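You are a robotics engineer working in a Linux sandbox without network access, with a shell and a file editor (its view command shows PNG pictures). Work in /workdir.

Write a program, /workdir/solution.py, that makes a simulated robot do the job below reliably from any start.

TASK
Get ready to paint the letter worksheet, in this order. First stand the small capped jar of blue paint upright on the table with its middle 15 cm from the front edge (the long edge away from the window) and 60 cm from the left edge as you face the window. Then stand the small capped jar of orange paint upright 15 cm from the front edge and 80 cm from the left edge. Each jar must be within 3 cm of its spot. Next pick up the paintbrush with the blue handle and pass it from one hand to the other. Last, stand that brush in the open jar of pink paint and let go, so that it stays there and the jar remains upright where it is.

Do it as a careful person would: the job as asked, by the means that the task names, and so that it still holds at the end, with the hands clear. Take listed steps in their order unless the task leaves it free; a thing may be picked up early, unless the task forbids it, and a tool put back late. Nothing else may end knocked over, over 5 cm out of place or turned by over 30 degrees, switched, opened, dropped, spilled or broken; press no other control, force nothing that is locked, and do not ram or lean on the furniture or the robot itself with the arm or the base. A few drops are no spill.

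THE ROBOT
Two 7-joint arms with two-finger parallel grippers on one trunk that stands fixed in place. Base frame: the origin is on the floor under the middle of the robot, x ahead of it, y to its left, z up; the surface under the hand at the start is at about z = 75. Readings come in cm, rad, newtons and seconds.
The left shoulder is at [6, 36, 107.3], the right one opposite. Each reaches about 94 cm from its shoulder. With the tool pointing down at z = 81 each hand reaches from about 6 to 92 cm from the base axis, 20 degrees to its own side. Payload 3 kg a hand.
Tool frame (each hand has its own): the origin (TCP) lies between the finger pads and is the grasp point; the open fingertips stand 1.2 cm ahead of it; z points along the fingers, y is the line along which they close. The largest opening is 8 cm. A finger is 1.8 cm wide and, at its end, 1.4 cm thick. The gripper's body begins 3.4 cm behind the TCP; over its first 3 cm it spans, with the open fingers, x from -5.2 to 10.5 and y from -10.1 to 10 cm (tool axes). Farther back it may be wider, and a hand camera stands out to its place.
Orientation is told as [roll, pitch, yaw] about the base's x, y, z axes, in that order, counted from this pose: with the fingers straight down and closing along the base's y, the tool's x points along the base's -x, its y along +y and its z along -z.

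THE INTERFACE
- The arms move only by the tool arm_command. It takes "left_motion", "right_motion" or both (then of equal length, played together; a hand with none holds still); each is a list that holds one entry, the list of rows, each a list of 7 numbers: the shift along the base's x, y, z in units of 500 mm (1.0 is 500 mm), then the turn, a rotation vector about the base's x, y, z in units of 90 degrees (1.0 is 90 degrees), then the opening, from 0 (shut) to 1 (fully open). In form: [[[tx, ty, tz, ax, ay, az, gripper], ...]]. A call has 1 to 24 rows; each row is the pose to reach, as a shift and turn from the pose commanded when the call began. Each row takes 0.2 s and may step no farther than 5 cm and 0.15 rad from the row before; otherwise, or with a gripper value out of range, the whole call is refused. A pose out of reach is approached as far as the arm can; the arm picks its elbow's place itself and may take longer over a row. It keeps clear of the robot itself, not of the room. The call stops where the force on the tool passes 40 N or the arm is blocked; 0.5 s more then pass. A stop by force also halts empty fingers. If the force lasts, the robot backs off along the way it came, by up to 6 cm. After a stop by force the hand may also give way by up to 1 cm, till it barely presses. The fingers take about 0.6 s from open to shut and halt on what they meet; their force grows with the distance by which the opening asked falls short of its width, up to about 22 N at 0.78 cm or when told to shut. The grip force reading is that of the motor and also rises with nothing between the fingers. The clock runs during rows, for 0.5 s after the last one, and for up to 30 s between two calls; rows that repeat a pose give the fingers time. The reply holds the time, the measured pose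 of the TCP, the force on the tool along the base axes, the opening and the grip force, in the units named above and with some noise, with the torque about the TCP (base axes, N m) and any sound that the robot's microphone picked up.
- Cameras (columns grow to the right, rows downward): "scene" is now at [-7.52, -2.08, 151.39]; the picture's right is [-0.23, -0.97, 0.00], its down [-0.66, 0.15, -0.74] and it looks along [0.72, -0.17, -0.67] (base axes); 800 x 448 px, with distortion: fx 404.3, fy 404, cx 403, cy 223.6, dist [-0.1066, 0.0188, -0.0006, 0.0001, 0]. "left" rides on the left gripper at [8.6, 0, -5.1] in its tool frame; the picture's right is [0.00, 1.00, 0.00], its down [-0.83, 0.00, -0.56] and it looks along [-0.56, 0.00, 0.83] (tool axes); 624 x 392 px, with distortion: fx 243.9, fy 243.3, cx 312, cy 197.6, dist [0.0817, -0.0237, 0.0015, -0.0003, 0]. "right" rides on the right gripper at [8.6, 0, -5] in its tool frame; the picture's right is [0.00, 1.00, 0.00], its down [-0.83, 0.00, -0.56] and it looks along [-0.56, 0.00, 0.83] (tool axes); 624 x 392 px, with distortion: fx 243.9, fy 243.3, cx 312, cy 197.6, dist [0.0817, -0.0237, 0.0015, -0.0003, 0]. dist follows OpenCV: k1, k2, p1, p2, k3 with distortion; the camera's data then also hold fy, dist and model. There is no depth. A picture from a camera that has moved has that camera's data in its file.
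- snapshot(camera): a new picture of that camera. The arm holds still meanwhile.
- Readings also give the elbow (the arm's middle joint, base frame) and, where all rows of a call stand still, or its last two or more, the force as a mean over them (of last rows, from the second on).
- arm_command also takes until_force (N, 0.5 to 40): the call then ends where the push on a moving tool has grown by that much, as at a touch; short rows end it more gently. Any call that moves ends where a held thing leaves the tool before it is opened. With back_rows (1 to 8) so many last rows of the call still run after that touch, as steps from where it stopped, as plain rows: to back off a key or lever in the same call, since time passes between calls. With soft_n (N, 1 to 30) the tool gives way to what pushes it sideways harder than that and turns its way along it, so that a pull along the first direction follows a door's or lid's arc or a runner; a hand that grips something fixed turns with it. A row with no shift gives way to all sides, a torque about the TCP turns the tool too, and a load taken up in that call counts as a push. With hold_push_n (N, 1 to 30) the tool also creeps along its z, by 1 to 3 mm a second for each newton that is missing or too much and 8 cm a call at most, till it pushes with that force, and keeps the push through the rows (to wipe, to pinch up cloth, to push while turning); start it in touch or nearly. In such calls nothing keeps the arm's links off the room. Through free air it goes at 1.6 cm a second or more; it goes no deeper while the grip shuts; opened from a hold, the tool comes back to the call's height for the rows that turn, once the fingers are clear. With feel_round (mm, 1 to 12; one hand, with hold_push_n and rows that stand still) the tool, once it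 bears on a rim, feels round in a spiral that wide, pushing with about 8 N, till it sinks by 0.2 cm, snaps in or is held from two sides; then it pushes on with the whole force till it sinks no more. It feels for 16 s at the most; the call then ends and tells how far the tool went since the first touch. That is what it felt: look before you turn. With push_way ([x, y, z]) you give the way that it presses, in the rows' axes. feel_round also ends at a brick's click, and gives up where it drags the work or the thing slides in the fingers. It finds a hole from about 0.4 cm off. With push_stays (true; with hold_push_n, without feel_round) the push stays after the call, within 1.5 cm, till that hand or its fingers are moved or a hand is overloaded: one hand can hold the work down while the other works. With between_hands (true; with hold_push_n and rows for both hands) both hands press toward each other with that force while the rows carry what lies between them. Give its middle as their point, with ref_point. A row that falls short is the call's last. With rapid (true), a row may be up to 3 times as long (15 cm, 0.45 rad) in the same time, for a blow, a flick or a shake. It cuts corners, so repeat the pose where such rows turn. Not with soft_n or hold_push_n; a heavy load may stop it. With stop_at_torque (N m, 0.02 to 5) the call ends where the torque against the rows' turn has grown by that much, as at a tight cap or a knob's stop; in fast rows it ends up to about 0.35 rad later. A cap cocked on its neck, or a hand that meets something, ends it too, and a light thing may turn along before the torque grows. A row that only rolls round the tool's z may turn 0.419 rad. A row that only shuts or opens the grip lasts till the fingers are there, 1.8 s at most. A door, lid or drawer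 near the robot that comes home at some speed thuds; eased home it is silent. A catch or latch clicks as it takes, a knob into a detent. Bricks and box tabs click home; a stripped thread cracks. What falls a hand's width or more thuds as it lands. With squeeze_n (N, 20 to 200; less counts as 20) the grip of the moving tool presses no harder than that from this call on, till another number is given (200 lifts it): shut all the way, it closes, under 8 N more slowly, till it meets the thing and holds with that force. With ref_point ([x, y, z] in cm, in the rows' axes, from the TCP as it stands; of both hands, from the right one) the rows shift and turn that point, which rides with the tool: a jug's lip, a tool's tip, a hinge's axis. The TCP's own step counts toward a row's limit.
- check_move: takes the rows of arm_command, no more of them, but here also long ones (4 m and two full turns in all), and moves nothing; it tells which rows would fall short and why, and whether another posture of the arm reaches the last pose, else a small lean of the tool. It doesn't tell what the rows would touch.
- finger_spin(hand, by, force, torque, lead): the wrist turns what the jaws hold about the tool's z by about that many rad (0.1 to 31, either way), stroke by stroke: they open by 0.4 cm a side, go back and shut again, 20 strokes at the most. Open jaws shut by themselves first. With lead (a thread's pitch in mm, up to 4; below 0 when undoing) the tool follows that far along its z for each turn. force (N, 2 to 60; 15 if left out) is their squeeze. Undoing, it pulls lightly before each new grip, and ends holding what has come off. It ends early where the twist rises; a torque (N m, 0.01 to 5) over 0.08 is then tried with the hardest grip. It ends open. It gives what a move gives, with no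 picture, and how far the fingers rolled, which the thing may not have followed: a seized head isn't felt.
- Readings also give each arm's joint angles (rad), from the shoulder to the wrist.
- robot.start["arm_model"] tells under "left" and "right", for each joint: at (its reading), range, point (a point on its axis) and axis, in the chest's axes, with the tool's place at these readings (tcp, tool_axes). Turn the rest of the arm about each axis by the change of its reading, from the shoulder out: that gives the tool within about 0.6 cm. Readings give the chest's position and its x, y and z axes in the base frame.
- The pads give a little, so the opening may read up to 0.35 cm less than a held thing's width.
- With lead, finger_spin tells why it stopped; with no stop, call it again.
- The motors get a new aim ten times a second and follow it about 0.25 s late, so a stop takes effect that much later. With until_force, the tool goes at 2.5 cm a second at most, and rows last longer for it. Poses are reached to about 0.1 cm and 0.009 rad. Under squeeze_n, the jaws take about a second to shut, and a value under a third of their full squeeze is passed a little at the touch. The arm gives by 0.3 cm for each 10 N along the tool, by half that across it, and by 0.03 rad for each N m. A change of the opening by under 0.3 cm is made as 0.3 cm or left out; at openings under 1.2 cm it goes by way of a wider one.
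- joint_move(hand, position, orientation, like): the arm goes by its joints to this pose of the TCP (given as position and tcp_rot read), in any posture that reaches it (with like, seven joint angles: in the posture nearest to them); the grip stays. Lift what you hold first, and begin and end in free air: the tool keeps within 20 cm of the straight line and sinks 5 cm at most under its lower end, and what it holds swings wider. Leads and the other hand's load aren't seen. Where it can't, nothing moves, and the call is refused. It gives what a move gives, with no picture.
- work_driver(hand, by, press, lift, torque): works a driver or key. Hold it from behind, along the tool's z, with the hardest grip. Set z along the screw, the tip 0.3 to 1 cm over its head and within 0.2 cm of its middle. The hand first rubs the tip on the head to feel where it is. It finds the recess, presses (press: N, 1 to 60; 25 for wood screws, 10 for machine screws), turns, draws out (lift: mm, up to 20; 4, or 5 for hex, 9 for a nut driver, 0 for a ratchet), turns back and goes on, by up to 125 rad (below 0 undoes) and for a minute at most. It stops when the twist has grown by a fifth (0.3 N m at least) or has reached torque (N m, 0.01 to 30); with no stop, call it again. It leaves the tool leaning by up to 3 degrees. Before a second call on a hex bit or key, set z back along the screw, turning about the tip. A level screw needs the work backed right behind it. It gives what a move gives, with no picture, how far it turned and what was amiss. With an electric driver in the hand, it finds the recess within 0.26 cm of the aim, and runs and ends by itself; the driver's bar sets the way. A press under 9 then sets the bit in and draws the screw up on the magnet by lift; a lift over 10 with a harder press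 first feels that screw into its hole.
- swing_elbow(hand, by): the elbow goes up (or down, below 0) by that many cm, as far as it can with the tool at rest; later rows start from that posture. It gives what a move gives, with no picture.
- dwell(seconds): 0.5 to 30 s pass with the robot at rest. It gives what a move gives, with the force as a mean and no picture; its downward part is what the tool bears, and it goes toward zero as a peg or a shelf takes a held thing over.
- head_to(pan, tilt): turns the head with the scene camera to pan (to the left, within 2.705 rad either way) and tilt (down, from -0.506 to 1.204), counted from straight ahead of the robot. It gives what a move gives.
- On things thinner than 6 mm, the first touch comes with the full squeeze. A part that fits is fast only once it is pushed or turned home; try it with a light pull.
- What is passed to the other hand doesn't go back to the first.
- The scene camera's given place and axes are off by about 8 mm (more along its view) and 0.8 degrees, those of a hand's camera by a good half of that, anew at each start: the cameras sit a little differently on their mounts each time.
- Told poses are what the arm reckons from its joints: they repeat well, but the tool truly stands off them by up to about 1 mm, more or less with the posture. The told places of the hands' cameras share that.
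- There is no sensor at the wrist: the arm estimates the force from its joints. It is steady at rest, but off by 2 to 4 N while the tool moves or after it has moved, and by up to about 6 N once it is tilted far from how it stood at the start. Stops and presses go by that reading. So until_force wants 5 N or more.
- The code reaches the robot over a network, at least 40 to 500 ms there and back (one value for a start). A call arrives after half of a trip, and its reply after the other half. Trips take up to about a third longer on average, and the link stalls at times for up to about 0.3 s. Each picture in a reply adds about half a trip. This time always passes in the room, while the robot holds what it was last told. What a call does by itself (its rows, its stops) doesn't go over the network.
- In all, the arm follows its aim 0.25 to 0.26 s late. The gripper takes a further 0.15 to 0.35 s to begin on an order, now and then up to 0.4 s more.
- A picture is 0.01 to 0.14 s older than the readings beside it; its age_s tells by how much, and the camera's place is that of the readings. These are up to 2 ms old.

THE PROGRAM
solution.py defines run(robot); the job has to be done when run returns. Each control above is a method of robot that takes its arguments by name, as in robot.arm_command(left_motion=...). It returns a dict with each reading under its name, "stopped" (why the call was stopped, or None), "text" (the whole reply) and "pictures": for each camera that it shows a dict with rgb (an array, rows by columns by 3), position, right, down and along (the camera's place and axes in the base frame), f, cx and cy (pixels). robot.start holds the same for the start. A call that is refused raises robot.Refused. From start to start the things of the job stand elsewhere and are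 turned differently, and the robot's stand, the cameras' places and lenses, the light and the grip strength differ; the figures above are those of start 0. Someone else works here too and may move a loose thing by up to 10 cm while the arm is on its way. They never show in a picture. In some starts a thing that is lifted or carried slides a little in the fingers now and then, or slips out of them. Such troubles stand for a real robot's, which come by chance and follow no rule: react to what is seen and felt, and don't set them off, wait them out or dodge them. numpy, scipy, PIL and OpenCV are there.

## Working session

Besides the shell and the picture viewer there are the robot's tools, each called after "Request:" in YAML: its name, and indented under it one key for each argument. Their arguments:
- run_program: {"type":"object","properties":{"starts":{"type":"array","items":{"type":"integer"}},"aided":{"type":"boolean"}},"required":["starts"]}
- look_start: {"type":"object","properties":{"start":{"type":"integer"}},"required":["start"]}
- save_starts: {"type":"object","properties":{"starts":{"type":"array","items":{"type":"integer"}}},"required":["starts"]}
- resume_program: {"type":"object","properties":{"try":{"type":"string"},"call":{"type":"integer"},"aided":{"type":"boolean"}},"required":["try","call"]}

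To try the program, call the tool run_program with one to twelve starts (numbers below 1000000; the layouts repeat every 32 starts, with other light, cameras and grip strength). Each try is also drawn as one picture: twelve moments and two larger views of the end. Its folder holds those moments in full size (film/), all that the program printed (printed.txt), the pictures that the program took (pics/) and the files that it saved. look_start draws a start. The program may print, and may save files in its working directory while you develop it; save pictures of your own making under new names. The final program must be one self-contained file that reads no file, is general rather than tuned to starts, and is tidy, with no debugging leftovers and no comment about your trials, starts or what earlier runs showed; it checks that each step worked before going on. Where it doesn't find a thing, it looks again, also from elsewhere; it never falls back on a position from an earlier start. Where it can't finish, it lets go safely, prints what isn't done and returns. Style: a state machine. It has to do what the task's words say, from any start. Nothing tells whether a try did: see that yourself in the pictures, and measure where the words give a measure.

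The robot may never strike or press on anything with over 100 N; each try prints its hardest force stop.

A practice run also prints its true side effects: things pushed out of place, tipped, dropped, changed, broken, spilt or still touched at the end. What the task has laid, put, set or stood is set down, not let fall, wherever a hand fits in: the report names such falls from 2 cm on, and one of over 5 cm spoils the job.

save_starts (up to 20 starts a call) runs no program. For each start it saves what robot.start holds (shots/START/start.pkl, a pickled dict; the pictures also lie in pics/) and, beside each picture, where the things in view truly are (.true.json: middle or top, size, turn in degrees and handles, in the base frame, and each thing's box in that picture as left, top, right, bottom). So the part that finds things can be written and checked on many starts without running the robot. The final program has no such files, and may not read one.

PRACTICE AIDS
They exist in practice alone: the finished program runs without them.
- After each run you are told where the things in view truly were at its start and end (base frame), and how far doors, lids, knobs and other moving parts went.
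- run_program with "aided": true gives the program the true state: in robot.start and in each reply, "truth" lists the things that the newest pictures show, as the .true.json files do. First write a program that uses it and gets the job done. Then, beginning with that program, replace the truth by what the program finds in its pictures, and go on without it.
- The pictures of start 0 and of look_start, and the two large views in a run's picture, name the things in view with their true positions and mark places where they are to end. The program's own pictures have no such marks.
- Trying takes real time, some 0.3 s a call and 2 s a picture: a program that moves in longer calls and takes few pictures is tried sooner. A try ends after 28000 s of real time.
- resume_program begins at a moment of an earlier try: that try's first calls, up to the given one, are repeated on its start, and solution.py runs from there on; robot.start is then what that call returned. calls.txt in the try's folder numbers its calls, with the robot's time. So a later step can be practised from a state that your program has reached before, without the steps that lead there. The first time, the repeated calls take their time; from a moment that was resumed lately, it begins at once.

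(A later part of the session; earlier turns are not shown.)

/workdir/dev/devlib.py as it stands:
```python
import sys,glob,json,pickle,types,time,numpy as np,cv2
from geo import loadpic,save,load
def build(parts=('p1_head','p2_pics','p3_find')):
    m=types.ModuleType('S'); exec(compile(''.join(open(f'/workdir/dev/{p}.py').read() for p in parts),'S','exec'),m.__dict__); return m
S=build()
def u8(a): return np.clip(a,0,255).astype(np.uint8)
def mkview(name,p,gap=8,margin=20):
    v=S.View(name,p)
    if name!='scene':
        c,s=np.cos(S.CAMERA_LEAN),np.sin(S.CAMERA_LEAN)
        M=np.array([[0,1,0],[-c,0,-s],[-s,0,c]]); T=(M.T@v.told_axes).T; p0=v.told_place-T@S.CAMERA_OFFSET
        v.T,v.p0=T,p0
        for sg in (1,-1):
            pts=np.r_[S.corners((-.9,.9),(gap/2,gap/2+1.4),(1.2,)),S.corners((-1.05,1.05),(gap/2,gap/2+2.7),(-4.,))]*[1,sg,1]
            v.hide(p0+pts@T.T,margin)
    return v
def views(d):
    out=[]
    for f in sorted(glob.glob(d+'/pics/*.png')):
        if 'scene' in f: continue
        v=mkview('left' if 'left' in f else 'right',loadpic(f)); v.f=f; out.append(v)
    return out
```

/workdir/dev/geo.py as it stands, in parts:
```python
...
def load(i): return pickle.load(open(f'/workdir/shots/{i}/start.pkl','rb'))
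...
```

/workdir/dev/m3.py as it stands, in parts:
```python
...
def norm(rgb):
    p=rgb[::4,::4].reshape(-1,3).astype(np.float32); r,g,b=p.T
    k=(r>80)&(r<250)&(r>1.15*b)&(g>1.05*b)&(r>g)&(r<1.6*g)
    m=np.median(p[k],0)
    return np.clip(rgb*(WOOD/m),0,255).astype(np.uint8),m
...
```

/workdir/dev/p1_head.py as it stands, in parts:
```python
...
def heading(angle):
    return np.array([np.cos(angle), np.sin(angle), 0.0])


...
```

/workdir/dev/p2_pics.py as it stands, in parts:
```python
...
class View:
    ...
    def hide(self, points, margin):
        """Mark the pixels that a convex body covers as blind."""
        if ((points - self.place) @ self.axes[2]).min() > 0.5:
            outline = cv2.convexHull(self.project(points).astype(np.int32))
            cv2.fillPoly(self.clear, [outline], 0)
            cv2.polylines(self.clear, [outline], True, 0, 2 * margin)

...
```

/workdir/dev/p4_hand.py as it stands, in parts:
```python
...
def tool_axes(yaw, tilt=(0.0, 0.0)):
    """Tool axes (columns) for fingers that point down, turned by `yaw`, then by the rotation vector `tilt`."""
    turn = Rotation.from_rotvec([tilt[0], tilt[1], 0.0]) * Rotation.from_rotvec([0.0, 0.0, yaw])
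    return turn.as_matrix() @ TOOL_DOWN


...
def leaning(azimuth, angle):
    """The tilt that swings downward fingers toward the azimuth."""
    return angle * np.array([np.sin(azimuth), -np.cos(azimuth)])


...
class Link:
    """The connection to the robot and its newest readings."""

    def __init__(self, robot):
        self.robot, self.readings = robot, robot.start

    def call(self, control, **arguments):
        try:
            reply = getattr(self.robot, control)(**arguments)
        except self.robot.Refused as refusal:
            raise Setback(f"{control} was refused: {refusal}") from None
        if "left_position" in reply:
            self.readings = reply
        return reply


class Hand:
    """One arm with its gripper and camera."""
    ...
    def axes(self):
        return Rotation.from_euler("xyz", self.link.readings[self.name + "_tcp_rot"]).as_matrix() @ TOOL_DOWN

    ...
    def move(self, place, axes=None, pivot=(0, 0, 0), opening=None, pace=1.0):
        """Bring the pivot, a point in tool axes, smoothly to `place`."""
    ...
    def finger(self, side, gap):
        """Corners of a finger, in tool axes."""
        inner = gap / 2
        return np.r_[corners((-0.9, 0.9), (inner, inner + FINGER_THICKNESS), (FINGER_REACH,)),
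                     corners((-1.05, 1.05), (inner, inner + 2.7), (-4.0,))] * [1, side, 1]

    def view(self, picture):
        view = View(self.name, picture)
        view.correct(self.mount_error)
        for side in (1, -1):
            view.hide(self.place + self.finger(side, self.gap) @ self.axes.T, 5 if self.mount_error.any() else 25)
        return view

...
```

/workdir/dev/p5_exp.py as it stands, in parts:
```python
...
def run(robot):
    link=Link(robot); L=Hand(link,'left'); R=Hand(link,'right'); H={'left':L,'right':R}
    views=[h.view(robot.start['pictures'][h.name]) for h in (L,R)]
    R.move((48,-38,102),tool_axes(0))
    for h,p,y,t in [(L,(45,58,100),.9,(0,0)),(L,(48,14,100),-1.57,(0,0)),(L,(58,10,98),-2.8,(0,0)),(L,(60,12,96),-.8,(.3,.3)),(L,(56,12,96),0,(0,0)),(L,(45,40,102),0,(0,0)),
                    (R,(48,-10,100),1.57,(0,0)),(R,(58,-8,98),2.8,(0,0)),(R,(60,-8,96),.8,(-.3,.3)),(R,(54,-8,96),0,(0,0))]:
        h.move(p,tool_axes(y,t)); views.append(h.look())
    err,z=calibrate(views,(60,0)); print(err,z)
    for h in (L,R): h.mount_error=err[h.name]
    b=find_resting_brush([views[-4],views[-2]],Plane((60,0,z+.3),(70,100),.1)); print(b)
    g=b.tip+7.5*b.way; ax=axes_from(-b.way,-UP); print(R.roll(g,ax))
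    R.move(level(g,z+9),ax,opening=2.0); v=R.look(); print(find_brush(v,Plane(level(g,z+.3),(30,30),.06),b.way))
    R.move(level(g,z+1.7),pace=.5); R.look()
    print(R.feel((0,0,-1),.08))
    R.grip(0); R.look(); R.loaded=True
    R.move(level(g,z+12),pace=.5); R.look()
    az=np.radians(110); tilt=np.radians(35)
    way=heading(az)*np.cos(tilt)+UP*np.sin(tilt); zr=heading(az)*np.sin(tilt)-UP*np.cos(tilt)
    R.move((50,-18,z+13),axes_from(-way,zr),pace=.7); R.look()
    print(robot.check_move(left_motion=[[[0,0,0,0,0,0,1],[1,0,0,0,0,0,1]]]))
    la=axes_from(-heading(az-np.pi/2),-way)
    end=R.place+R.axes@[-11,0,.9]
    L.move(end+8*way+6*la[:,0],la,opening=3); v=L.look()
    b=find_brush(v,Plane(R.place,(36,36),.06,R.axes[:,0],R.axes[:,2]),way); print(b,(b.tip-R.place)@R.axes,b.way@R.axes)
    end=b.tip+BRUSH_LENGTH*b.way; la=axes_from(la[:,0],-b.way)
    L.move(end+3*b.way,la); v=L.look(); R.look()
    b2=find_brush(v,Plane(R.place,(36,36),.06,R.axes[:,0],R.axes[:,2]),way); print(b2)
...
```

View /tmp/z.png

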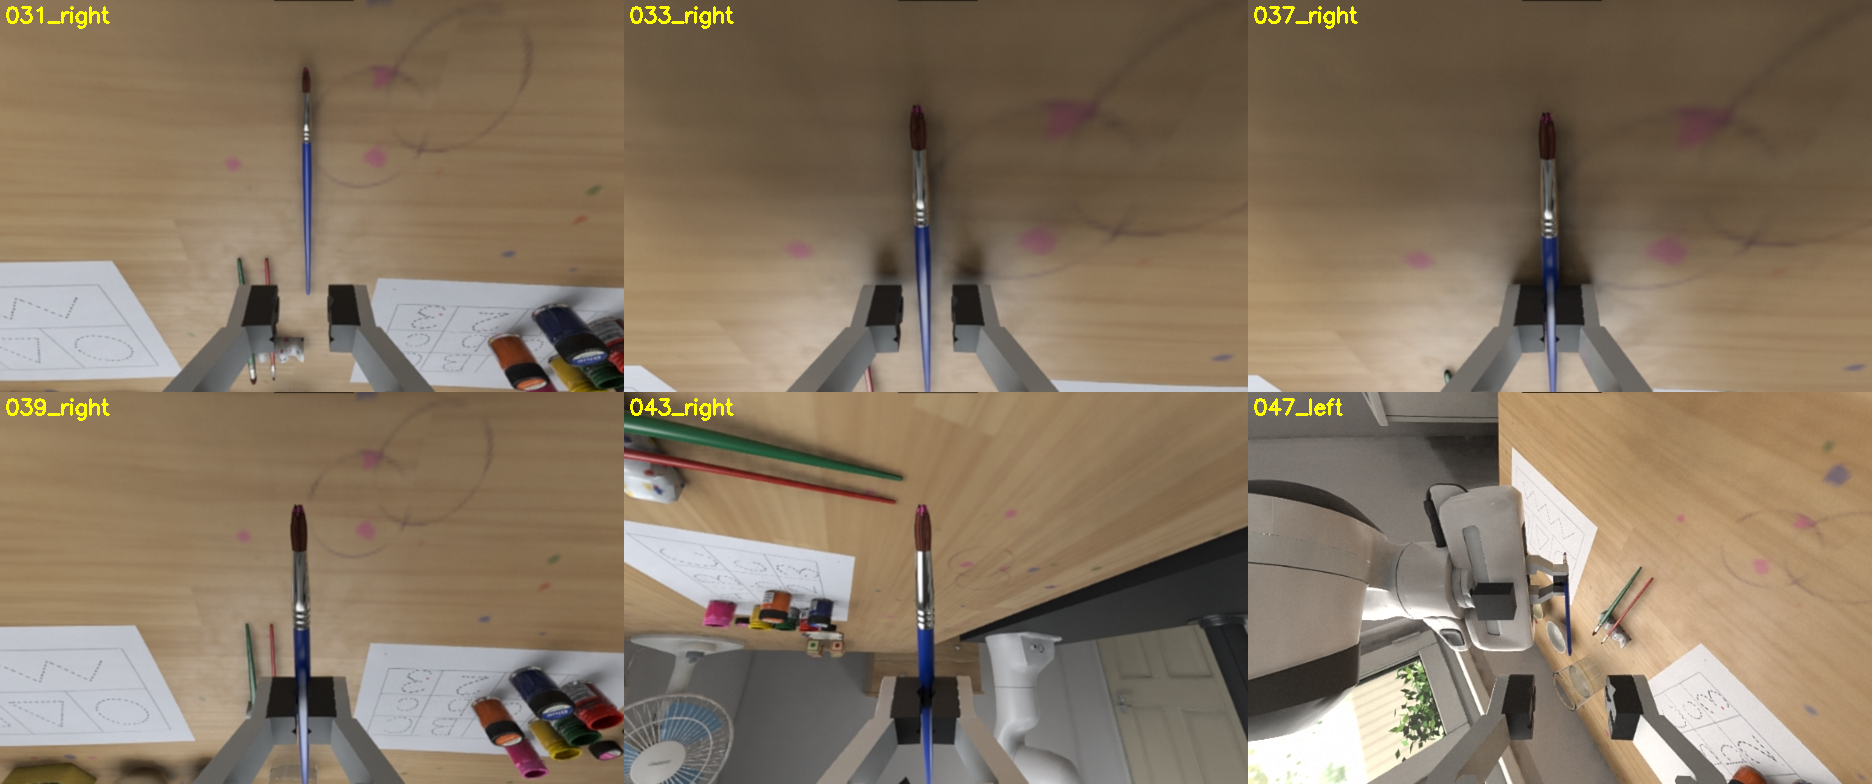

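View /workdir/runs/006_start18/film/11_75s.png

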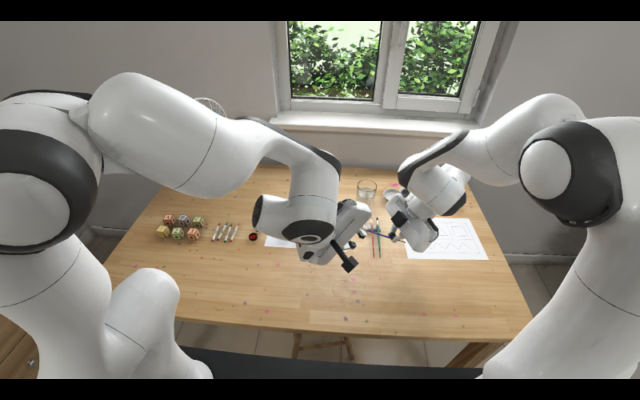

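```bash
cd /workdir/dev; cat > kin.py <<'E'
from devlib import *
from scipy.spatial.transform import Rotation as Rot
S=build(('p1_head','p2_pics','p3_find','p4_hand'))
np.set_printoptions(precision=2,suppress=True,linewidth=200)
AM=load(0)['arm_model']
class Arm:
    def __init__(s,n):
        m=AM[n]; s.at=np.array(m['at']); s.P=np.array(m['point'])+[0,0,107.3]; s.A=np.array(m['axis']); s.A/=np.linalg.norm(s.A,axis=1)[:,None]
        s.tcp=np.array(m['tcp'])+[0,0,107.3]; s.T=np.array(m['tool_axes']).T; s.rng=np.array(m['range'])
    def fk(s,q):
        R=np.eye(3);t=np.zeros(3);P=[];A=[]
        for i in range(7):
            P.append(R@s.P[i]+t);A.append(R@s.A[i])
            r=Rot.from_rotvec(s.A[i]*(q[i]-s.at[i])).as_matrix(); t=t+R@(s.P[i]-r@s.P[i]); R=R@r
        return R@s.tcp+t,R@s.T,np.array(P),np.array(A)
    def ik(s,q,p,T,n=6):
        q=q.copy()
        for _ in range(n):
            x,R,P,A=s.fk(q); e=np.r_[(p-x)/40,Rot.from_matrix(T@R.T).as_rotvec()]
            J=np.r_[np.cross(A,x-P).T/40,A.T]
            q+=J.T@np.linalg.solve(J@J.T+1e-4*np.eye(6),e)
        return q,np.linalg.norm(e)
    def go(s,q,p,yaw,tilt,y0=0,t0=(0,0)):
        p0=s.fk(q)[0]
        for k in np.linspace(0,1,25): q,e=s.ik(q,p0+k*(np.array(p)-p0),S.tool_axes(y0+k*(yaw-y0),np.array(t0)+k*(np.array(tilt)-t0)),3)
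        return q,e
if __name__=='__main__':
  L,R=Arm('left'),Arm('right')
  for H in [(52,-10),(58,-10),(55,0),(62,-4),(50,5)]:
    for az in (70,90):
      for tr in (45,55):
        a=np.radians(az);t=np.radians(tr); p=np.array([*H,89.])
        way=S.heading(a)*np.cos(t)+S.UP*np.sin(t)
        q1,_=R.go(R.at,p,a,S.leaning(a,t)); q2,_=R.go(R.at,p,a-np.pi,S.leaning(a,t))
        q3,_=L.go(L.at,p+9*way,a-np.pi/2,S.leaning(a+np.pi,np.pi/2-t))
        q4,_=L.go(L.at,p+19*way-6*S.heading(a-np.pi/2),a-np.pi/2,S.leaning(a+np.pi,np.pi/2-t))
        print(H,az,tr,'Rtip',q1[3:],'Rhandle',q2[3:],'L',q3[3:],q4[3:])
E
python3 kin.py
```

```text
(52, -10) 70 45 Rtip [ 2.41  1.73  0.49 -2.35] Rhandle [2.41 1.73 0.49 0.79] L [ 1.99  0.91  0.86 -0.46] [ 2.19  0.92  1.06 -0.5 ]
(52, -10) 70 55 Rtip [ 2.43  1.91  0.68 -2.56] Rhandle [2.43 1.91 0.67 0.58] L [ 1.99  0.69  0.79 -0.24] [ 2.17  0.74  0.99 -0.28]
(52, -10) 90 45 Rtip [ 2.36  1.32  0.72 -2.32] Rhandle [2.35 1.33 0.72 0.82] L [ 2.19  1.23  0.57 -0.42] [ 2.46  1.19  0.73 -0.35]
(52, -10) 90 55 Rtip [ 2.35  1.47  0.88 -2.48] Rhandle [2.35 1.47 0.88 0.66] L [ 2.16  0.87  0.51 -0.06] [ 2.39  0.88  0.69 -0.01]
(58, -10) 70 45 Rtip [ 2.24  1.55  0.47 -2.24] Rhandle [2.24 1.57 0.49 0.9 ] L [ 1.78  0.8   0.92 -0.39] [ 1.99  0.85  1.1  -0.46]
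(58, -10) 70 55 Rtip [ 2.26  1.78  0.65 -2.47] Rhandle [2.26 1.78 0.66 0.67] L [ 1.77  0.59  0.87 -0.2 ] [ 1.97  0.67  1.03 -0.26]
(58, -10) 90 45 Rtip [ 2.18  1.18  0.72 -2.23] Rhandle [2.17 1.21 0.75 0.9 ] L [ 2.02  1.08  0.6  -0.33] [ 2.29  1.12  0.76 -0.34]
(58, -10) 90 55 Rtip [ 2.17  1.35  0.87 -2.39] Rhandle [2.16 1.37 0.9  0.74] L [ 1.99  0.74  0.57 -0.  ] [ 2.22  0.81  0.73 -0.01]
(55, 0) 70 45 Rtip [ 2.15  1.68  0.27 -2.25] Rhandle [2.16 1.7  0.31 0.9 ] L [ 2.03  0.88  1.01 -0.57] [ 2.17  0.84  1.21 -0.6 ]
(55, 0) 70 55 Rtip [ 2.18  1.98  0.49 -2.53] Rhandle [2.18 1.98 0.49 0.61] L [ 2.04  0.71  0.91 -0.4 ] [ 2.18  0.69  1.11 -0.43]
(55, 0) 90 45 Rtip [ 2.14  1.25  0.55 -2.15] Rhandle [2.14 1.3  0.59 0.97] L [ 2.25  1.17  0.73 -0.52] [ 2.49  1.07  0.89 -0.45]
(55, 0) 90 55 Rtip [ 2.14  1.48  0.7  -2.37] Rhandle [2.14 1.5  0.73 0.77] L [ 2.23  0.9   0.65 -0.24] [ 2.44  0.84  0.83 -0.17]
(62, -4) 70 45 Rtip [ 2.05  1.37  0.31 -2.07] Rhandle [2.05 1.45 0.39 1.05] L [ 1.71  0.76  1.03 -0.43] [ 1.9  0.8  1.2 -0.5]
(62, -4) 70 55 Rtip [ 2.05  1.72  0.5  -2.4 ] Rhandle [2.05 1.74 0.53 0.75] L [ 1.72  0.58  0.96 -0.27] [ 1.9   0.64  1.13 -0.34]
(62, -4) 90 45 Rtip [ 1.99  1.05  0.63 -2.06] Rhandle [1.98 1.14 0.7  1.04] L [ 1.98  1.02  0.71 -0.37] [ 2.24  1.04  0.88 -0.39]
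(62, -4) 90 55 Rtip [ 1.98  1.27  0.76 -2.27] Rhandle [1.97 1.33 0.82 0.85] L [ 1.95  0.73  0.67 -0.09] [ 2.18  0.79  0.82 -0.11]
(50, 5) 70 45 Rtip [ 2.14  1.91  0.18 -2.38] Rhandle [2.15 1.91 0.21 0.79] L [ 2.24  0.93  1.03 -0.68] [ 2.35  0.81  1.24 -0.67]
(50, 5) 70 55 Rtip [ 2.19  2.19  0.43 -2.64] Rhandle [2.19 2.19 0.42 0.49] L [ 2.26  0.77  0.92 -0.51] [ 2.37  0.68  1.14 -0.5 ]
(50, 5) 90 45 Rtip [ 2.18  1.38  0.45 -2.18] Rhandle [2.18 1.42 0.49 0.96] L [ 2.45  1.22  0.78 -0.61] [ 2.67  1.    0.94 -0.47]
(50, 5) 90 55 Rtip [ 2.18  1.63  0.62 -2.42] Rhandle [2.18 1.65 0.64 0.72] L [ 2.44  0.98  0.68 -0.35] [ 2.62  0.81  0.88 -0.21]
```

```bash
cd /workdir/dev; sed -i 's/for H in \[.*\]:/for H in [(43,-20),(48,-20),(43,-25),(48,-25)]:/; s/for az in (70,90)/for az in (65,75)/; s/for tr in (45,55)/for tr in (45,50)/' kin.py; python3 kin.py
python3 - <<'E'
s=open('p4_hand.py').read()
s=s.replace('''        for side in (1, -1):
            view.hide(self.place + self.finger(side, self.gap) @ self.axes.T, 5 if self.mount_error.any() else 25)
''','''        for hand, side in itertools.product(self.link.hands, (1, -1)):
            view.hide(hand.place + hand.finger(side, hand.gap) @ hand.axes.T, 4 if self.mount_error.any() else 25)
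''')
s=s.replace('''        self.robot, self.readings = robot, robot.start
''','''        self.robot, self.readings = robot, robot.start
        self.hands = [Hand(self, "left"), Hand(self, "right")]
''').replace('"""The connection to the robot and its newest readings."""','"""The connection to the robot, its newest readings and its hands."""')
open('p4_hand.py','w').write(s)
s=open('p5_exp.py').read()
s=s.replace("L=Hand(link,'left'); R=Hand(link,'right')","L,R=link.hands").replace("az=np.radians(110); tilt=np.radians(35)","az=np.radians(72); tilt=np.radians(45)").replace("R.move((50,-18,z+13)","R.move((46,-22,z+13)")
open('p5_exp.py','w').write(s)
E
cat p1_head.py p2_pics.py p3_find.py p4_hand.py p5_exp.py > ../solution.py
```

```text
(43, -20) 65 45 Rtip [ 2.77  1.81  0.53 -2.51] Rhandle [2.78 1.82 0.55 0.64] L [ 2.    0.94  0.74 -0.39] [ 2.23  0.99  0.94 -0.43]
(43, -20) 65 50 Rtip [ 2.79  1.87  0.63 -2.6 ] Rhandle [2.79 1.88 0.64 0.54] L [ 1.99  0.81  0.71 -0.26] [ 2.21  0.89  0.91 -0.31]
(43, -20) 75 45 Rtip [ 2.76  1.58  0.64 -2.47] Rhandle [2.76 1.59 0.65 0.67] L [ 2.1   1.1   0.59 -0.37] [ 2.36  1.14  0.78 -0.36]
(43, -20) 75 50 Rtip [ 2.76  1.64  0.73 -2.56] Rhandle [2.76 1.64 0.74 0.58] L [ 2.09  0.93  0.56 -0.2 ] [ 2.33  1.    0.75 -0.21]
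(48, -20) 65 45 Rtip [ 2.64  1.73  0.57 -2.44] Rhandle [2.64 1.73 0.57 0.7 ] L [ 1.86  0.83  0.79 -0.34] [ 2.09  0.92  0.98 -0.41]
(48, -20) 65 50 Rtip [ 2.65  1.81  0.67 -2.54] Rhandle [2.65 1.81 0.67 0.6 ] L [ 1.85  0.71  0.77 -0.22] [ 2.07  0.82  0.95 -0.29]
(48, -20) 75 45 Rtip [ 2.61  1.52  0.68 -2.43] Rhandle [2.61 1.52 0.68 0.71] L [ 1.97  0.98  0.63 -0.31] [ 2.24  1.06  0.82 -0.35]
(48, -20) 75 50 Rtip [ 2.62  1.59  0.77 -2.52] Rhandle [2.62 1.59 0.77 0.63] L [ 1.96  0.82  0.61 -0.16] [ 2.21  0.93  0.79 -0.2 ]
(43, -25) 65 45 Rtip [ 2.81  1.64  0.57 -2.5 ] Rhandle [2.82 1.65 0.6  0.65] L [ 1.88  0.86  0.69 -0.28] [ 2.13  0.98  0.88 -0.35]
(43, -25) 65 50 Rtip [ 2.82  1.7   0.67 -2.59] Rhandle [2.82 1.71 0.7  0.56] L [ 1.86  0.72  0.67 -0.14] [ 2.11  0.86  0.85 -0.22]
(43, -25) 75 45 Rtip [ 2.78  1.43  0.69 -2.48] Rhandle [2.78 1.44 0.71 0.66] L [ 1.98  1.    0.52 -0.25] [ 2.26  1.13  0.71 -0.29]
(43, -25) 75 50 Rtip [ 2.78  1.48  0.79 -2.56] Rhandle [2.78 1.49 0.8  0.58] L [ 1.97  0.82  0.51 -0.07] [ 2.23  0.96  0.68 -0.12]
(48, -25) 65 45 Rtip [ 2.67  1.61  0.64 -2.45] Rhandle [2.67 1.61 0.64 0.7 ] L [ 1.73  0.75  0.76 -0.23] [ 1.99  0.9   0.92 -0.33]
(48, -25) 65 50 Rtip [ 2.68  1.67  0.73 -2.54] Rhandle [2.68 1.67 0.73 0.6 ] L [ 1.71  0.63  0.75 -0.11] [ 1.97  0.78  0.9  -0.21]
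(48, -25) 75 45 Rtip [ 2.64  1.41  0.75 -2.44] Rhandle [2.64 1.41 0.74 0.7 ] L [ 1.85  0.88  0.58 -0.2 ] [ 2.14  1.04  0.75 -0.27]
(48, -25) 75 50 Rtip [ 2.63  1.47  0.84 -2.53] Rhandle [2.63 1.46 0.83 0.62] L [ 1.83  0.72  0.58 -0.03] [ 2.1   0.88  0.73 -0.11]
```

Request:
run_program:
  starts: [18]

```text
start 18: the program crashed; ended at 73 s after 36 calls; force stops 0; side effects: brush is still touched; picture: runs/007_start18/film.png
truly, at the start (base frame, cm): 
truly, at the end (base frame, cm): paint jar middle [56.9, 12.4, 76.8], turned -55.0 degrees; painting table top [65.0, 10.0, 75.0], turned -90.0 degrees; paint jar middle [62.2, 10.6, 76.8], turned 148.0 degrees; round brush middle [46.6, -20.0, 88.8], turned -108.0 degrees; paint jar middle [70.4, 17.8, 76.8], turned 136.0 degrees; thick brush middle [60.1, -15.7, 76.1], turned 0.0 degrees; fine brush middle [60.1, -13.5, 75.9], turned 0.0 degrees; brush rest middle [64.5, -13.5, 75.8], turned -90.0 degrees; shape worksheet middle [62.5, -40.0, 75.0], its own corners [[51.5, -25.5, 75.0], [52.5, -55.2, 75.0], [73.5, -54.5, 75.0], [72.5, -24.8, 75.0]], 100% lying open; jar cap middle [56.9, 12.4, 78.3], turned -55.0 degrees; jar cap middle [62.2, 10.6, 78.3], turned 148.0 degrees; letter worksheet middle [63.7, 10.9, 75.0], its own corners [[53.2, 25.7, 75.0], [53.2, -4.0, 75.0], [74.2, -4.0, 75.0], [74.2, 25.7, 75.0]], 100% lying open; rinsing glass middle [80.0, -11.5, 79.6], turned -90.0 degrees; paint jar middle [58.7, 18.4, 76.8], turned -90.0 degrees; mixing dish middle [82.5, -23.5, 76.5], turned -90.0 degrees; paint jar middle [62.0, 18.5, 76.8], turned -90.0 degrees
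] []
right t 35.2 [58.   -8.04 97.99] gap 8.01 F [-0.6, -0.2, 1.4] q [ 0.42  0.23  0.08  2.02 -0.02  0.9  -2.3 ] []
right t 40.5 [59.98 -7.97 95.99] gap 8.01 F [-1.6, 2.0, 0.1] q [ 0.68  0.55 -0.2   1.54 -0.02  1.46 -0.31] []
right t 43.3 [54.01 -7.99 96.07] gap 8.01 F [-0.2, 1.2, 1.0] q [ 0.79  0.17 -0.27  2.17  0.06  0.82  0.48] []
{'left': array([-0.34, -0.22, -0.49,  0.  , -0.  ,  0.  ]), 'right': array([ 0.31, -0.28, -0.06, -0.  ,  0.01, -0.  ])} 75.04917387185365
Brush(tip=array([ 36.91, -10.62,  75.35]), way=array([1.  , 0.03, 0.  ]))
0.5550715167390319
right t 54.2 [ 44.45 -10.37  83.98] gap 1.97 F [-0.4, 1.2, 0.4] q [ 0.87  0.21 -0.26  2.52  0.13  0.41  0.46] []
Brush(tip=array([ 37.1 , -10.6 ,  75.35]), way=array([1.  , 0.03, 0.  ]))
right t 56.1 [ 44.42 -10.37  76.81] gap 1.97 F [-1.5, 1.4, 1.6] q [ 0.79  0.42 -0.15  2.48  0.26  0.25  0.37] []
right t 59.0 [ 44.4  -10.39  76.25] gap 1.97 F [-1.0, 1.0, 0.9] q [ 0.78  0.44 -0.14  2.48  0.26  0.23  0.36] ["stopped in row 10 (right hand): the force on the tool changed by as much as was asked; the commanded pose now lies on the row's line, as far along as the tool got"]
True
right t 60.5 [ 44.39 -10.39  76.25] gap 0.42 F [-0.8, 1.1, 0.7] q [ 0.78  0.44 -0.14  2.48  0.26  0.23  0.36] []
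right t 63.0 [ 44.42 -10.33  87.02] gap 0.42 F [-1.1, 0.0, -0.5] q [ 0.87  0.13 -0.27  2.53  0.07  0.49  0.51] []
right t 68.4 [ 45.95 -22.01  88.08] gap 0.42 F [1.6, 1.4, -0.3] q [ 0.45  0.01 -0.26  2.69  1.59  0.67 -2.49] []
{'stopped': None, 'text': 'left hand would fall short: row 2 (row 2: the arm is stretched; short by 10.0 cm and 0.0 rad; no clear posture reaches the last pose from here)', 'left hand would fall short': 'row 2 (row 2: the arm is stretched; short by 10.0 cm and 0.0 rad; no clear posture reaches the last pose from here)', 'pictures': {}}
left t 72.6 [ 44.62  -6.77 100.87] gap 2.96 F [-1.4, 3.2, -0.2] q [ 0.97  0.1  -0.28  2.22  1.11  0.86 -0.41] []
Traceback (most recent call last):
  File "solution.py", line 685, in run
    b=find_brush(v,Plane(R.place,(36,36),.06,R.axes[:,0],R.axes[:,2]),way); print(b,(b.tip-R.place)@R.axes,b.way@R.axes)
                                                                                     ^^^^^
AttributeError: 'NoneType' object has no attribute 'tip'
```

```bash
cd /workdir; ls; ls dev runs; wc -l dev/*.py; cat dev/p1_head.py dev/p2_pics.py
```

```text
dev
pics
runs
shots
solution.py
start0
dev:
cal.py
cal005.pkl
devlib.py
geo.py
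kin.py
m1.py
m2.py
m3.py
motion0.py
p1_head.py
p2_pics.py
p3_find.py
p4_hand.py
p5_exp.py
sheet.py
t1.py
t2.py
t3.py

runs:
001_start0
004_start0
005_start0
005_start18
005_start21
005_start28
005_start8
005_start9
006_start18
007_start18
   84 dev/cal.py
   22 dev/devlib.py
   36 dev/geo.py
   37 dev/kin.py
    6 dev/m1.py
   18 dev/m2.py
   17 dev/m3.py
   26 dev/motion0.py
   60 dev/p1_head.py
  148 dev/p2_pics.py
  273 dev/p3_find.py
  178 dev/p4_hand.py
   49 dev/p5_exp.py
    8 dev/sheet.py
   13 dev/t1.py
   21 dev/t2.py
   12 dev/t3.py
 1008 total
"""Get ready to paint: set out the blue and the orange jar, pass the blue brush from the right
hand to the left, and stand it in the open jar of pink paint.

Lengths are in cm and angles in rad, in the robot's base frame. The file has four parts:
pictures, finders, hands, and the job's state machine.
"""
import itertools
from collections import namedtuple

import cv2
import numpy as np
from scipy.optimize import least_squares
from scipy.spatial.transform import Rotation

# The job: each jar's spot as (from the front edge, from the left edge).
SPOTS = {"blue": (15.0, 60.0), "orange": (15.0, 80.0)}
SPOT_TOLERANCE = 1.8

# The things.
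TABLE_HEIGHT = 75.0
JAR_HEIGHT, JAR_RADIUS = 3.72, 1.53
MOUTH_HEIGHT, MOUTH_RADIUS = 3.58, 1.02
HANDLE_LENGTH, HEAD_LENGTH, BRUSH_RADIUS = 14.7, 3.75, 0.3
BRUSH_LENGTH = HANDLE_LENGTH + HEAD_LENGTH
WOOD = np.array([170.0, 143.0, 109.0])

# The robot.
FINGER_REACH, FINGER_WIDTH, FINGER_THICKNESS, FULL_GAP = 1.2, 1.8, 1.4, 8.0
CAMERA_OFFSET, CAMERA_LEAN = np.array([8.6, 0.0, -5.05]), 0.597
SHOULDER = {"left": np.array([6.0, 36.0, 107.3]), "right": np.array([6.0, -36.0, 107.3])}
SIDE = {"left": 1.0, "right": -1.0}
TOOL_DOWN = np.diag([-1.0, 1.0, -1.0])
X, Y, UP = np.eye(3)


def unit(v):
    return np.asarray(v, float) / np.linalg.norm(v)


def heading(angle):
    return np.array([np.cos(angle), np.sin(angle), 0.0])


def angle_of(v):
    return float(np.arctan2(v[1], v[0]))


def level(point, z):
    return np.array([point[0], point[1], z], float)


def apart(a, b):
    """Distance of two points as seen from above."""
    return float(np.hypot(a[0] - b[0], a[1] - b[1]))


def corners(*spans):
    return np.array(list(itertools.product(*spans)), float)


# ------------------------------------------------------------------------------------ pictures

class Plane:
    """A raster on a plane in space; rows run along `down` and columns along `across`."""

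    def __init__(self, middle, size, step, down=X, across=Y):
        self.step, self.axes = step, np.array([down, across], float)
        self.shape = (int(size[0] / step) | 1, int(size[1] / step) | 1)
        self.origin = np.asarray(middle, float) - (np.array(self.shape) // 2) @ self.axes * step

    def point(self, cell):
        return self.origin + np.asarray(cell, float) @ self.axes * self.step

    def cell(self, point):
        return (np.asarray(point, float) - self.origin) @ self.axes.T / self.step

    def points(self):
        return self.point(np.moveaxis(np.indices(self.shape), 0, -1))


class View:
    """A colour-balanced picture with its camera, corrected for how that sits on its mount."""

    def __init__(self, camera, picture):
        self.camera = camera
        self.rgb = self.balanced(np.asarray(picture["rgb"], np.float32))
        u, _, vt = np.linalg.svd(np.array([picture[k] for k in ("right", "down", "along")], float))
        self.told_axes, self.told_place = u @ vt, np.array(picture["position"], float)
        self.focus = np.array([picture["f"], picture.get("fy", picture["f"])], float)
        self.centre = np.array([picture["cx"], picture["cy"]], float)
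        self.distortion = np.array(picture.get("dist", np.zeros(5)), float)
        self.clear = np.ones(self.rgb.shape[:2], np.uint8)
        self.clear[:4] = self.clear[-2:] = self.clear[:, :2] = self.clear[:, -2:] = 0
        self.correct(np.zeros(6))

    @staticmethod
    def balanced(rgb):
        sample = rgb[::4, ::4].reshape(-1, 3)
        r, g, b = sample.T
        wood = (r > 80) & (r < 250) & (r > 1.15 * b) & (g > 1.05 * b) & (r > g) & (r < 1.5 * g)
        if wood.mean() < 0.03:
            return rgb
        return (rgb * (WOOD / np.median(sample[wood], axis=0))).astype(np.float32)

    def correct(self, error):
        """Apply a mount error: a shift and a rotation vector, both in the camera's axes."""
        self.place = self.told_place + error[:3] @ self.told_axes
        self.axes = Rotation.from_rotvec(error[3:]).as_matrix().T @ self.told_axes

    def project(self, points):
        local = (np.asarray(points, float) - self.place) @ self.axes.T
        depth = np.maximum(local[..., 2], 1e-6)
        x, y = np.clip(local[..., 0] / depth, -9, 9), np.clip(local[..., 1] / depth, -9, 9)
        k1, k2, p1, p2, k3 = self.distortion
        r2 = np.minimum(x * x + y * y, 2.6)
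        radial = 1 + r2 * (k1 + r2 * (k2 + r2 * k3))
        pixels = np.stack([x * radial + 2 * p1 * x * y + p2 * (r2 + 2 * x * x),
                           y * radial + 2 * p2 * x * y + p1 * (r2 + 2 * y * y)], axis=-1)
        pixels[local[..., 2] <= 0] = -9
        return pixels * self.focus + self.centre

    def hide(self, points, margin):
        """Mark the pixels that a convex body covers as blind."""
        if ((points - self.place) @ self.axes[2]).min() > 0.5:
            outline = cv2.convexHull(self.project(points).astype(np.int32))
            cv2.fillPoly(self.clear, [outline], 0)
            cv2.polylines(self.clear, [outline], True, 0, 2 * margin)

    def sample(self, points, image=None):
        """Colours (or the values of `image`) at a grid of points, and which of them are in sight."""
        pixels = self.project(points).astype(np.float32)
        seen = cv2.remap(self.clear, pixels, None, cv2.INTER_NEAREST) > 0
        return cv2.remap(self.rgb if image is None else image, pixels, None, cv2.INTER_LINEAR), seen

    def steep(self, points, slant):
        """Which points are looked down on with at most this ratio of distance to height."""
        offset = self.place - points
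        return np.linalg.norm(offset, axis=-1) < slant * offset[..., 2]


def shared_marks(views, plane, reach):
    """Marks on the table that two views both show: (view, view, ray, ray), in camera axes."""
    half, rim = 9, 9 + reach
    points, maps, marks = plane.points(), [], []
    for view in views:
        rgb, seen = view.sample(points)
        lab = cv2.cvtColor(np.clip(rgb / 255, 0, 1), cv2.COLOR_RGB2Lab) * np.float32([2.5, 1.5, 1.5])
        detail = cv2.GaussianBlur(lab, (0, 0), 1.2) - cv2.GaussianBlur(lab, (0, 0), 4)
        usable = (seen & view.steep(points, 1.9)).astype(np.uint8)
        usable = cv2.erode(usable, np.ones((2 * half + 5,) * 2, np.uint8))
        usable[:rim] = usable[-rim:] = usable[:, :rim] = usable[:, -rim:] = 0
        maps.append((detail, usable))
    for i, j in itertools.combinations(range(len(views)), 2):
        (first, usable), (second, also_usable) = maps[i], maps[j]
        spots = cv2.goodFeaturesToTrack(np.clip(first[..., 0] - 0.5 * first[..., 2], -12, 12), 120,
                                        0.03, 12, mask=usable & also_usable, blockSize=9)
        for c, r in [] if spots is None else spots[:, 0].astype(int):
            likeness = cv2.matchTemplate(second[r - rim:r + rim + 1, c - rim:c + rim + 1],
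                                         first[r - half:r + half + 1, c - half:c + half + 1],
                                         cv2.TM_CCOEFF_NORMED)
            _, best, _, (dc, dr) = cv2.minMaxLoc(likeness)
            if best < 0.8 or not (0 < dc < 2 * reach and 0 < dr < 2 * reach):
                continue
            w = likeness[dr - 1:dr + 2, dc - 1:dc + 2].astype(float)
            slope = np.array([w[2, 1] - w[0, 1], w[1, 2] - w[1, 0]]) / 2
            twist = (w[0, 2] + w[2, 0] - w[0, 0] - w[2, 2]) / 4
            bend = np.array([[2 * w[1, 1] - w[0, 1] - w[2, 1], twist],
                             [twist, 2 * w[1, 1] - w[1, 0] - w[1, 2]]])
            if np.linalg.eigvalsh(bend)[0] > 0.02:
                twin = np.linalg.solve(bend, slope) + [r + dr - reach, c + dc - reach]
                marks.append((i, j, *views[i].axes @ (plane.point((r, c)) - views[i].place),
                              *views[j].axes @ (plane.point(twin) - views[j].place)))
    return np.array(marks).reshape(-1, 8)


def calibrate(views, middle):
    """Fit the hand cameras' mount errors and the table's height, so that all views agree on where
    the marks on the table are. Returns (errors by hand, height), or None if they don't agree."""
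    spread = np.r_[np.tile([0.5, 0.5, 0.7, 0.01, 0.01, 0.01], 2), 0.3]
    fit = np.zeros(13)

    def mismatch(x):
        for view in views:
            view.correct(x[:6] if view.camera == "left" else x[6:12])
        places, axes = np.array([v.place for v in views]), np.array([v.axes for v in views])
        hits = []
        for index, rays in ((marks[:, 0].astype(int), marks[:, 2:5]),
                            (marks[:, 1].astype(int), marks[:, 5:8])):
            rays = np.einsum("ni,nij->nj", rays, axes[index])
            length = (TABLE_HEIGHT + x[12] - places[index, 2]) / rays[:, 2]
            hits.append(places[index, :2] + rays[:, :2] * length[:, None])
        return hits[0] - hits[1]

    mismatch_scales = {15: (1.0, 0.6, 0.4, 0.3, 0.2, 0.2), 4: (0.2, 0.1, 0.06, 0.06)}
    for reach, scales in mismatch_scales.items():
        marks = shared_marks(views, Plane(level(middle, TABLE_HEIGHT + fit[12]), (72, 100), 0.15), reach)
        if len(marks) < 100:
            return None
        for scale in scales:
            weight = 1 / (1 + (mismatch(fit) ** 2).sum(axis=1, keepdims=True) / scale ** 2)
            fit = least_squares(lambda x: np.r_[(mismatch(x) * weight).ravel() / 0.15, x / spread],
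                                fit, x_scale=spread).x
        misses = np.linalg.norm(mismatch(fit), axis=1)
    if np.median(misses) > 0.15:
        return None
    return {"left": fit[:6], "right": fit[6:12]}, TABLE_HEIGHT + fit[12]
```

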